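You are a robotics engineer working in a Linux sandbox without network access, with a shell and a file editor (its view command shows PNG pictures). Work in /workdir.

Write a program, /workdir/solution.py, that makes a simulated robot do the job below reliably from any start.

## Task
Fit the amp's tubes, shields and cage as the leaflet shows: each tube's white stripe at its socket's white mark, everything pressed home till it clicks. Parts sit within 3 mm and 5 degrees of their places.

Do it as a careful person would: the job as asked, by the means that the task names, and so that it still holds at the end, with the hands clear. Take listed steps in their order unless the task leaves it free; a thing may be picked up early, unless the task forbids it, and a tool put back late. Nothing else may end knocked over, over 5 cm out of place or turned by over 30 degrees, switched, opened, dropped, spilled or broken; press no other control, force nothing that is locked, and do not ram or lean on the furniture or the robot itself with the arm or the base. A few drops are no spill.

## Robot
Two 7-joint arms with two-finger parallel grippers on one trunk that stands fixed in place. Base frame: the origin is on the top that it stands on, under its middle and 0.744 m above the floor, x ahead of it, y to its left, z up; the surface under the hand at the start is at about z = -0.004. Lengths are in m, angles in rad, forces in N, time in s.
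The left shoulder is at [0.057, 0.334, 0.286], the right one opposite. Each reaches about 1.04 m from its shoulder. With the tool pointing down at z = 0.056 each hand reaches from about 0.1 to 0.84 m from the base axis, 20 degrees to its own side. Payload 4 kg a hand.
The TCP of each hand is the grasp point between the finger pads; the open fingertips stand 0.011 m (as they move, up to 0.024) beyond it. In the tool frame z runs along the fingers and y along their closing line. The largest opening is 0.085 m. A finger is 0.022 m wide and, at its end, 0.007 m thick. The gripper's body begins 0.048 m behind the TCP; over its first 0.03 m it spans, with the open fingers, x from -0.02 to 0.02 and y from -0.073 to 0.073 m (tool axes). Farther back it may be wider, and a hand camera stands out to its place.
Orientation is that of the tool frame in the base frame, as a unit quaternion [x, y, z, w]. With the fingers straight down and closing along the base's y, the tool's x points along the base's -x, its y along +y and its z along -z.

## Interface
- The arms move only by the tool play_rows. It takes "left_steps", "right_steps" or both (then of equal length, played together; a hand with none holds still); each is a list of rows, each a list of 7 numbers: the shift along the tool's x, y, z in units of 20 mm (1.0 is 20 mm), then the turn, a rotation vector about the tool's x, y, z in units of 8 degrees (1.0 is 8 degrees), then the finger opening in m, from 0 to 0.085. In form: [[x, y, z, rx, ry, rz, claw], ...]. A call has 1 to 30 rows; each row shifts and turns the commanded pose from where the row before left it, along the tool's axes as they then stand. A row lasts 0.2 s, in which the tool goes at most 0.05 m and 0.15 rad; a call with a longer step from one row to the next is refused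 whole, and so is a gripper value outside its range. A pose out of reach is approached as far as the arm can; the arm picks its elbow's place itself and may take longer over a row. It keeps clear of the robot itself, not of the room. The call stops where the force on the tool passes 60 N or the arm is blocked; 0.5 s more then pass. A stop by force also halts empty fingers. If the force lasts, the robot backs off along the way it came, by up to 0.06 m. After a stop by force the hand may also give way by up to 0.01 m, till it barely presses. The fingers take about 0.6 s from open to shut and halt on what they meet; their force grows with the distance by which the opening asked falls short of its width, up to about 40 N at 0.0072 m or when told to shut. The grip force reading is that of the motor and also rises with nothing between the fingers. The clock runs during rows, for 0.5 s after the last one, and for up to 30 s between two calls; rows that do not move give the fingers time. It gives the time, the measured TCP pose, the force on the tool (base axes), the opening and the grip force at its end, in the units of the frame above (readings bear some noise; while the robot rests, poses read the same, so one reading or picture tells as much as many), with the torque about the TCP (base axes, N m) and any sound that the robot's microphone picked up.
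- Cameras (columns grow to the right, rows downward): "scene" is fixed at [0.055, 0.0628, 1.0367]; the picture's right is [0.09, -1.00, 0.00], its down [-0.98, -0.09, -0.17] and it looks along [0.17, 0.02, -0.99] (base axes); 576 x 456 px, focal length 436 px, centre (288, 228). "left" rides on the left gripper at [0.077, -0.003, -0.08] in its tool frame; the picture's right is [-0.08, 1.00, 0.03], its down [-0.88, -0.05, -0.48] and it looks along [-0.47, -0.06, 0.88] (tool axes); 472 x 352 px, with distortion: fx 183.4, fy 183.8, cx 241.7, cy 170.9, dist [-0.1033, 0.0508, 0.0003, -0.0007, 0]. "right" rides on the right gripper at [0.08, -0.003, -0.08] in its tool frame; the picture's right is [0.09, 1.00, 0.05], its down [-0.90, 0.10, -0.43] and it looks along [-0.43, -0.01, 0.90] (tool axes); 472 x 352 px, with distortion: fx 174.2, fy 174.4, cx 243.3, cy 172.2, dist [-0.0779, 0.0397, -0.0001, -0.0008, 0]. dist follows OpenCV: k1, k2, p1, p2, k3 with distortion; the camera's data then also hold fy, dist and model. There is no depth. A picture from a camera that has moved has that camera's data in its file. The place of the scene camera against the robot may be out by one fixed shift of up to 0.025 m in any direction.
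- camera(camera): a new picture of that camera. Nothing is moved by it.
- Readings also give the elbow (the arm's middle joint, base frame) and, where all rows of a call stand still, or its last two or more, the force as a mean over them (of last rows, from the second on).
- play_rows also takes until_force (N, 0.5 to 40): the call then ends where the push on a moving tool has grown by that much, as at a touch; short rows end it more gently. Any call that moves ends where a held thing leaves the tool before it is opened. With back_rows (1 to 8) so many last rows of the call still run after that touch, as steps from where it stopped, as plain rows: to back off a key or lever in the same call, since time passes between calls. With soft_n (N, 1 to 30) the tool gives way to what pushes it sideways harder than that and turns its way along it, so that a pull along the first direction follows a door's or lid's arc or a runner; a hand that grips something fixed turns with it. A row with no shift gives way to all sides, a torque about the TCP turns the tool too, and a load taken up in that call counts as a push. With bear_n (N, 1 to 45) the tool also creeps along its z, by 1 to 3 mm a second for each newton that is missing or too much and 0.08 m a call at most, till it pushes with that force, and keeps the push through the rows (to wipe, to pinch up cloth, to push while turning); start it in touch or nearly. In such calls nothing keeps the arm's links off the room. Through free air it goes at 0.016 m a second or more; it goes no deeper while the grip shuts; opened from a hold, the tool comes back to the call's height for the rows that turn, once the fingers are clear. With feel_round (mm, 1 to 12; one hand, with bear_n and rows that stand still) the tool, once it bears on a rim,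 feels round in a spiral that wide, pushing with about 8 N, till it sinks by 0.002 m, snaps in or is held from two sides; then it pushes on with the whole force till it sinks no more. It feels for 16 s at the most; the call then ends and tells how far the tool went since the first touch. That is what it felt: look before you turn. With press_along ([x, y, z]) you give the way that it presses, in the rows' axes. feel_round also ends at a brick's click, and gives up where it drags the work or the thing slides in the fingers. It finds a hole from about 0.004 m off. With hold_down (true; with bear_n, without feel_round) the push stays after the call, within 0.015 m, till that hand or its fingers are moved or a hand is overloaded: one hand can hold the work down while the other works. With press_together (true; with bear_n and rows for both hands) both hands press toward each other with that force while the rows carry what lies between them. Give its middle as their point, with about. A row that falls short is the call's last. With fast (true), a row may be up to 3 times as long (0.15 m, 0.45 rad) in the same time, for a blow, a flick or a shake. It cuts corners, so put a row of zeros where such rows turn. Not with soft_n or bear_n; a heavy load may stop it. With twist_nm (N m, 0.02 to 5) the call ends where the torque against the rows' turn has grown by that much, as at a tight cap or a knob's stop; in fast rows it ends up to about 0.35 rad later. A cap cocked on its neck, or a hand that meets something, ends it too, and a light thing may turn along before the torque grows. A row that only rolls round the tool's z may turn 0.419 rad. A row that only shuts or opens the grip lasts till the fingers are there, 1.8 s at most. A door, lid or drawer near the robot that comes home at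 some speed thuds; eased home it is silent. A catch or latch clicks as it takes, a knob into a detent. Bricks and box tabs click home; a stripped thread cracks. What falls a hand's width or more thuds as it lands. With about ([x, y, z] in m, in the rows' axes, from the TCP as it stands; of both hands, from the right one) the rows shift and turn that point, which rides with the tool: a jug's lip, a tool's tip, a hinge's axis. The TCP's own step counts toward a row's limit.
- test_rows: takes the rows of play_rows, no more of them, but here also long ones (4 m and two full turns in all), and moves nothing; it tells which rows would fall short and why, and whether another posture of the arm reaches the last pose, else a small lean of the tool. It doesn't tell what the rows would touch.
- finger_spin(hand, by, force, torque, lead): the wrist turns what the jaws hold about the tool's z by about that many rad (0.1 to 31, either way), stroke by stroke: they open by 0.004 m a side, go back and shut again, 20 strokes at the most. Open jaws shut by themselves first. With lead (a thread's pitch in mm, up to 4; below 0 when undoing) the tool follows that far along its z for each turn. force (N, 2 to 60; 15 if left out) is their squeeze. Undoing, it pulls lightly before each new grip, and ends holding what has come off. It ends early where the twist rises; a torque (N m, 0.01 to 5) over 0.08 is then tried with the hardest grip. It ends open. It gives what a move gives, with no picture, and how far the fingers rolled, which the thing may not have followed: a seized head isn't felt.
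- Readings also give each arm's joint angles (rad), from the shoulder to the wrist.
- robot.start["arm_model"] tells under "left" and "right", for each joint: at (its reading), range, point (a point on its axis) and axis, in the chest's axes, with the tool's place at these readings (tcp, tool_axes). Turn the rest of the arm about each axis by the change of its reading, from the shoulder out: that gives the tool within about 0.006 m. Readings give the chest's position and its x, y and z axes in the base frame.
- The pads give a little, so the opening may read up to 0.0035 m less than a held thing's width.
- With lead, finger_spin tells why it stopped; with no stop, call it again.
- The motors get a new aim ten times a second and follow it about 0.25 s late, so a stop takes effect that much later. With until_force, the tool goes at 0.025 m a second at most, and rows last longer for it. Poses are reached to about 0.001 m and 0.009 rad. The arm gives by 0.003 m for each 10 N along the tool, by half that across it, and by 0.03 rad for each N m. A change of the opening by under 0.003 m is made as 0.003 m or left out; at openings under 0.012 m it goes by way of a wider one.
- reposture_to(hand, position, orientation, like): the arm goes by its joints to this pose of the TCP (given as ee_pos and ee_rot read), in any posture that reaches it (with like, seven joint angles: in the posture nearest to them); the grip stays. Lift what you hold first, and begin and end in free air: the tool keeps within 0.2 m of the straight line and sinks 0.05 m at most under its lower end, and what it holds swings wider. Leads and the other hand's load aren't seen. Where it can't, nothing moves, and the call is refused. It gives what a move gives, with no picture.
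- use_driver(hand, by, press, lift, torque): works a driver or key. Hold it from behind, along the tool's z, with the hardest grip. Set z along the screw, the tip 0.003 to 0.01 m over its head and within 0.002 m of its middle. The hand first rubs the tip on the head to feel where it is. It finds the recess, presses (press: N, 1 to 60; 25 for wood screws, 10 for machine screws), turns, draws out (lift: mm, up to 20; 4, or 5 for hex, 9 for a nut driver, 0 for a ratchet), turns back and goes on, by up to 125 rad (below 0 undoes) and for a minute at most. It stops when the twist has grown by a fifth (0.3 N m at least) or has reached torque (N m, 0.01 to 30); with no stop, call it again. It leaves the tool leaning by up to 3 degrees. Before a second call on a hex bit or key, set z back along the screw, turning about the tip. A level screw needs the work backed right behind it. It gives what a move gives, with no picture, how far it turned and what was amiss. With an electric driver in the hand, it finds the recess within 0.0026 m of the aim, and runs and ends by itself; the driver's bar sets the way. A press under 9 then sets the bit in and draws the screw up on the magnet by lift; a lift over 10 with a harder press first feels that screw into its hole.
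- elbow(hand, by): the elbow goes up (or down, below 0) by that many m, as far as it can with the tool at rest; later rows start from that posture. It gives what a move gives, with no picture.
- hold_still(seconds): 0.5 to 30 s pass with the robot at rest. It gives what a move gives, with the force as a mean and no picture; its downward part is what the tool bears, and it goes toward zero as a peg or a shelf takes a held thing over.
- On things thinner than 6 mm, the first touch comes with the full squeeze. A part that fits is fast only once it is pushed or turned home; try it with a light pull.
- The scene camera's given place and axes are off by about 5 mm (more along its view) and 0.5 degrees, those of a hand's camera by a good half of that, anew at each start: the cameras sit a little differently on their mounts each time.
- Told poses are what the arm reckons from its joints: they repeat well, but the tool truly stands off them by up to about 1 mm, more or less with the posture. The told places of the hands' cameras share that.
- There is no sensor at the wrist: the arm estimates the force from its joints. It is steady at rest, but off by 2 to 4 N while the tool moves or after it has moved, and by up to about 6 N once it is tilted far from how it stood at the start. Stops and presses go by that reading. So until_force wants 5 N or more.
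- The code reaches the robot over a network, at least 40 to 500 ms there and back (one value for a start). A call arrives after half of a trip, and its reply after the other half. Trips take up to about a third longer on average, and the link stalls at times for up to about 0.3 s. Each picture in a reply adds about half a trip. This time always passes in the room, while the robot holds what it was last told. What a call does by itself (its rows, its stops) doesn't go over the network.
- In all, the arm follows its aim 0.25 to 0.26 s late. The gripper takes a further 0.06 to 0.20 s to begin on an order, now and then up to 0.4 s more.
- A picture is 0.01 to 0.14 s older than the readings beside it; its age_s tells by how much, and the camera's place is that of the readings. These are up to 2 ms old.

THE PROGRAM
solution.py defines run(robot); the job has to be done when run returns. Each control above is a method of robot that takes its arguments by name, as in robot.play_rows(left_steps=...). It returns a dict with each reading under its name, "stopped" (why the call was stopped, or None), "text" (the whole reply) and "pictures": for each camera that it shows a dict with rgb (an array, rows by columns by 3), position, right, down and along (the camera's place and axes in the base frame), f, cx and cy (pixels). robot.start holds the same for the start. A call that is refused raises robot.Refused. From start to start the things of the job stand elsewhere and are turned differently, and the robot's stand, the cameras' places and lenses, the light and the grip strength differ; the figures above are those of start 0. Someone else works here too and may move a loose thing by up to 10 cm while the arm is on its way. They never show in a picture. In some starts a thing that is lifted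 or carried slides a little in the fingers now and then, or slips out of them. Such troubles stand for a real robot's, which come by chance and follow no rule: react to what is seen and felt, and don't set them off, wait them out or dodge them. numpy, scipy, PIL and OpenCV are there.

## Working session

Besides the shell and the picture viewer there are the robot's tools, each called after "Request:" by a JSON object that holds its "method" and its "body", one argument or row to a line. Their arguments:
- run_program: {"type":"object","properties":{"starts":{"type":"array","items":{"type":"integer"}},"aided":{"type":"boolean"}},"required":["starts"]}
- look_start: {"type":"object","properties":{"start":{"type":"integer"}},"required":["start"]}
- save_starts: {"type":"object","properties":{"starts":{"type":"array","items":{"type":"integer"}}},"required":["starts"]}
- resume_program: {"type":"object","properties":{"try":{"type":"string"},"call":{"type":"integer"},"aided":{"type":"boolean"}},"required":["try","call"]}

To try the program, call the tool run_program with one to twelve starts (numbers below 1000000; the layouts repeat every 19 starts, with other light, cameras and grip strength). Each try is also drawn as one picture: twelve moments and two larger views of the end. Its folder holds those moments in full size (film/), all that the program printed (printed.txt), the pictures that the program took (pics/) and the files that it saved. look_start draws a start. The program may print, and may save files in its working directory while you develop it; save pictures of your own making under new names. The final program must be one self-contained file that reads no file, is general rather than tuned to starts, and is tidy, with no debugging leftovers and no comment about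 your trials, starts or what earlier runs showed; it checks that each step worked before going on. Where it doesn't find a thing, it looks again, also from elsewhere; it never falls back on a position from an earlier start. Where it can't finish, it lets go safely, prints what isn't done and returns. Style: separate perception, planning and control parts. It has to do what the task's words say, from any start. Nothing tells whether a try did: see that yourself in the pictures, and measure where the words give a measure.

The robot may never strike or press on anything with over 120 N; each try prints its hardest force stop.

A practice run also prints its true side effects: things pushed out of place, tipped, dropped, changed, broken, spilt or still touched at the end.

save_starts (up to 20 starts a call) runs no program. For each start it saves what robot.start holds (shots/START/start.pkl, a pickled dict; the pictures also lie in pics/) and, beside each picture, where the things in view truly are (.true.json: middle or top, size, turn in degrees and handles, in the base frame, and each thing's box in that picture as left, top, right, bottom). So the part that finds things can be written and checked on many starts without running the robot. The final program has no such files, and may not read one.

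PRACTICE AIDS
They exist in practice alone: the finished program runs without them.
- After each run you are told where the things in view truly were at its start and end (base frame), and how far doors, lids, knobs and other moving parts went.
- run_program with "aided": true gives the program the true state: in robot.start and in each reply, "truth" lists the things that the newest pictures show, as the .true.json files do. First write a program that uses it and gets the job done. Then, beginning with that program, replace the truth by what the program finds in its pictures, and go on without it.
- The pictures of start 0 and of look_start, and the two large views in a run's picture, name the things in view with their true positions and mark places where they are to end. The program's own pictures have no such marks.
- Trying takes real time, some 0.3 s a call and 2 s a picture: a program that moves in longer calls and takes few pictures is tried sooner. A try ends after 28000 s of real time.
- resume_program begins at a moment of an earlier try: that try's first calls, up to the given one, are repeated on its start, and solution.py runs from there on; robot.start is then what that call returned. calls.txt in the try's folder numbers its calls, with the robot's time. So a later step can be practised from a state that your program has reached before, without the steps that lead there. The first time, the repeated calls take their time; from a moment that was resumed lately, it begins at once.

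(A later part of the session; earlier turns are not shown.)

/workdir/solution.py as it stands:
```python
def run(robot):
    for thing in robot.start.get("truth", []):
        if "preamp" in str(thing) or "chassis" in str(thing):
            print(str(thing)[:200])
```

```bash
cd /workdir && cp dev/final_052.py solution.py && cmp solution.py runs/053_start153/solution.py && echo "identical to the tested file" && python3 -c "import solution; print(callable(solution.run))"
echo "--- imports"; grep -n "^import\|^from" solution.py
echo "--- suspicious"; grep -n -i "open(\|pickle\|imread\|imwrite\|np\.load\|np\.save\|truth\|# DEV\|TODO\|debug\|start [0-9]\|earlier run\|trial" solution.py
echo "--- prints"; grep -n "print(" solution.py
echo "--- holder"; grep -n -i "def .*holder\|holder.*aside\|shift.*holder" solution.py
sed -n 1,25p solution.py; tail -30 solution.py
```

```text
identical to the tested file
True
--- imports
9:from contextlib import suppress
10:from copy import copy
11:from dataclasses import dataclass, field, replace
12:from functools import cached_property, lru_cache, partial
13:from itertools import chain, islice, product, takewhile
15:import cv2
16:import numpy as np
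17:from scipy import ndimage
18:from scipy.linalg import expm
19:from scipy.optimize import least_squares
20:from scipy.spatial.transform import Rotation
--- suspicious
567:    def support(self, trials, sigma):
569:        columns = np.clip(np.float32(trials @ self.slopes.T - self.offsets[0]) / self.STEP, 0, len(self.offsets) - 1)
570:        rows = np.tile(np.arange(self.count, dtype=np.float32), (len(trials), 1))
582:        trials = np.vstack([np.zeros(count), random.uniform(-1, 1, (60 * count ** 2, count))])
584:            kept = trials[np.argsort(-self.support(trials, max(0.7, scatter * span * 0.6)))[:12]]
585:            trials = np.vstack([kept, kept.repeat(8 * count, 0) + random.normal(0, scatter, (96 * count, count))])
705:            trial, errors = amp.nudged(values[:5]), values[17:].reshape(-1, 3)
707:            pixels = [views[k].project(trial.socket(index) + errors[k], mount[views[k].camera]) - pixel
833:    def pale_discs(trial, view, _):
835:        for height in (LOWER_DISC, trial.kind.length - UPPER_DISC_FROM_TOP):
836:            rim = near_side(trial, view, trial.kind.top_radius - 0.002, range(-50, 51, 10),
843:    def lid_contrast(trial, view, eye):
845:        rings = trial.point([middles[:, None] + radius * heading(angles_to(360, 15))
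847:        if unit(eye - EZ * trial.length)[2] > 0.25 and view.sees(rings[1], solids).all():
852:    def bar_plainness(trial, view, eye):
853:        bar = trial.point(grid([np.sign(eye[0]) * CAGE.radius], np.linspace(-0.05, 0.05, 100),
855:        if abs(unit(eye - EZ * trial.length / 2)[0]) > 0.45 and view.sees(bar, solids).all():
859:    def evidence(trial):
861:        found = [cue(trial, view, carry(inverse(trial.frame), view.eye)) for view in views]
926:    def settle(trial, rounds):
927:        return judged_fit(trial, all_freedoms(trial, 0.5 * part.radius, 0.15), views, solids, rounds)
930:        trial = part.moved(expm(pivot(anchor, twist)) @ expm(pivot(anchor, EZ * angle)))
931:        return trial.moved(pose(EZ * (trial.half_height - part.half_height + part.middle - trial.middle)))
943:    best, = best_of((settle(trial, (1.0, 0.4, 0.15)) for trial in rough), 1)
949:    def settle(trial):
950:        return judged_fit(trial, all_freedoms(trial, 0.002, 0.05)[:3 if is_upright else 6], views, solids, (1.0, 0.25))
--- prints
3066:            print(f"The {self.held.kind.name} has slipped out of the {self.hand} hand.")
3099:                print(f"Setback: {setback}.")
3151:            print("Clicked, but not seen to sit right:", ", ".join(doubtful))
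3153:            print("Not fitted:", ", ".join(kind.name for kind, _ in self.steps))
3155:            print("All parts have clicked home.")
--- holder
1105:def find_holder(plan, views, amp, solids):
1115:def fit_holder(frame, views, amp, solids, way):
1136:    def holder_solids(self):
1144:    def in_holder(self, part):
1147:    def move_holder(self, matrix):
1152:    def with_holder_moved(self, matrix):
1270:    def locate_holder(self, views):
2076:def plan_showings(held, holder, watcher, solids, bench_height):
2212:def holder_grasps(holder, scale):
2287:def holder_shoves(bench, part, so_far):
2310:def plan_shove(part, bench, stances, holder_shift):
2609:    def look_at_holder(self):
2804:            self.holder_shift += carry(motion, bench.holder[:3, 3]) - bench.holder[:3, 3] + rotvec(motion[:3, :3])
3053:    def stand_in_holder(self, tool):
"""Fits a tube amp's tubes, shields and cage with two arms.

A part that lies on the bench is lifted by one hand and passed to the other, which takes it by
its top. The free hand's camera then measures how it is held, and the part is lowered onto its
seat and pressed home.

Sections: geometry, the kit, perception, planning, control, the job.
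"""
from contextlib import suppress
from copy import copy
from dataclasses import dataclass, field, replace
from functools import cached_property, lru_cache, partial
from itertools import chain, islice, product, takewhile

import cv2
import numpy as np
from scipy import ndimage
from scipy.linalg import expm
from scipy.optimize import least_squares
from scipy.spatial.transform import Rotation

# ======================================================================================
# Geometry
# ======================================================================================

        stripe = stripe_angle(found, views[:2], bench.screens(seat)) if seat.kind.is_tube else 0.0
        if found.score < FOUND / 2 or np.linalg.norm(found.middle - seat.middle) > 0.003:
            raise Setback(f"the {seat.kind.name} is not seen on its seat")
        if stripe is None or abs(stripe) > np.radians(5):
            raise Setback(f"the stripe of the {seat.kind.name} is not seen at its mark")

    def clear_hands(self):
        for hand in HANDS:
            self.scout.park(hand)
            if hand != self.handler.hand:
                self.body.grip(hand, OPEN)

    def work(self):
        is_ready, doubtful = self.persist(self.scout.find_amp, 4), []
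        while is_ready and self.steps and self.persist(self.fit_next, 24):
            kind, _ = self.steps.pop(0)
            if not self.persist(self.verify, 3):
                doubtful.append(kind.name)
        self.persist(self.handler.put_down, 4)
        self.persist(self.clear_hands, 3)
        if doubtful:
            print("Clicked, but not seen to sit right:", ", ".join(doubtful))
        if self.steps:
            print("Not fitted:", ", ".join(kind.name for kind, _ in self.steps))
        else:
            print("All parts have clicked home.")


def run(robot):
    Job(robot).work()
```

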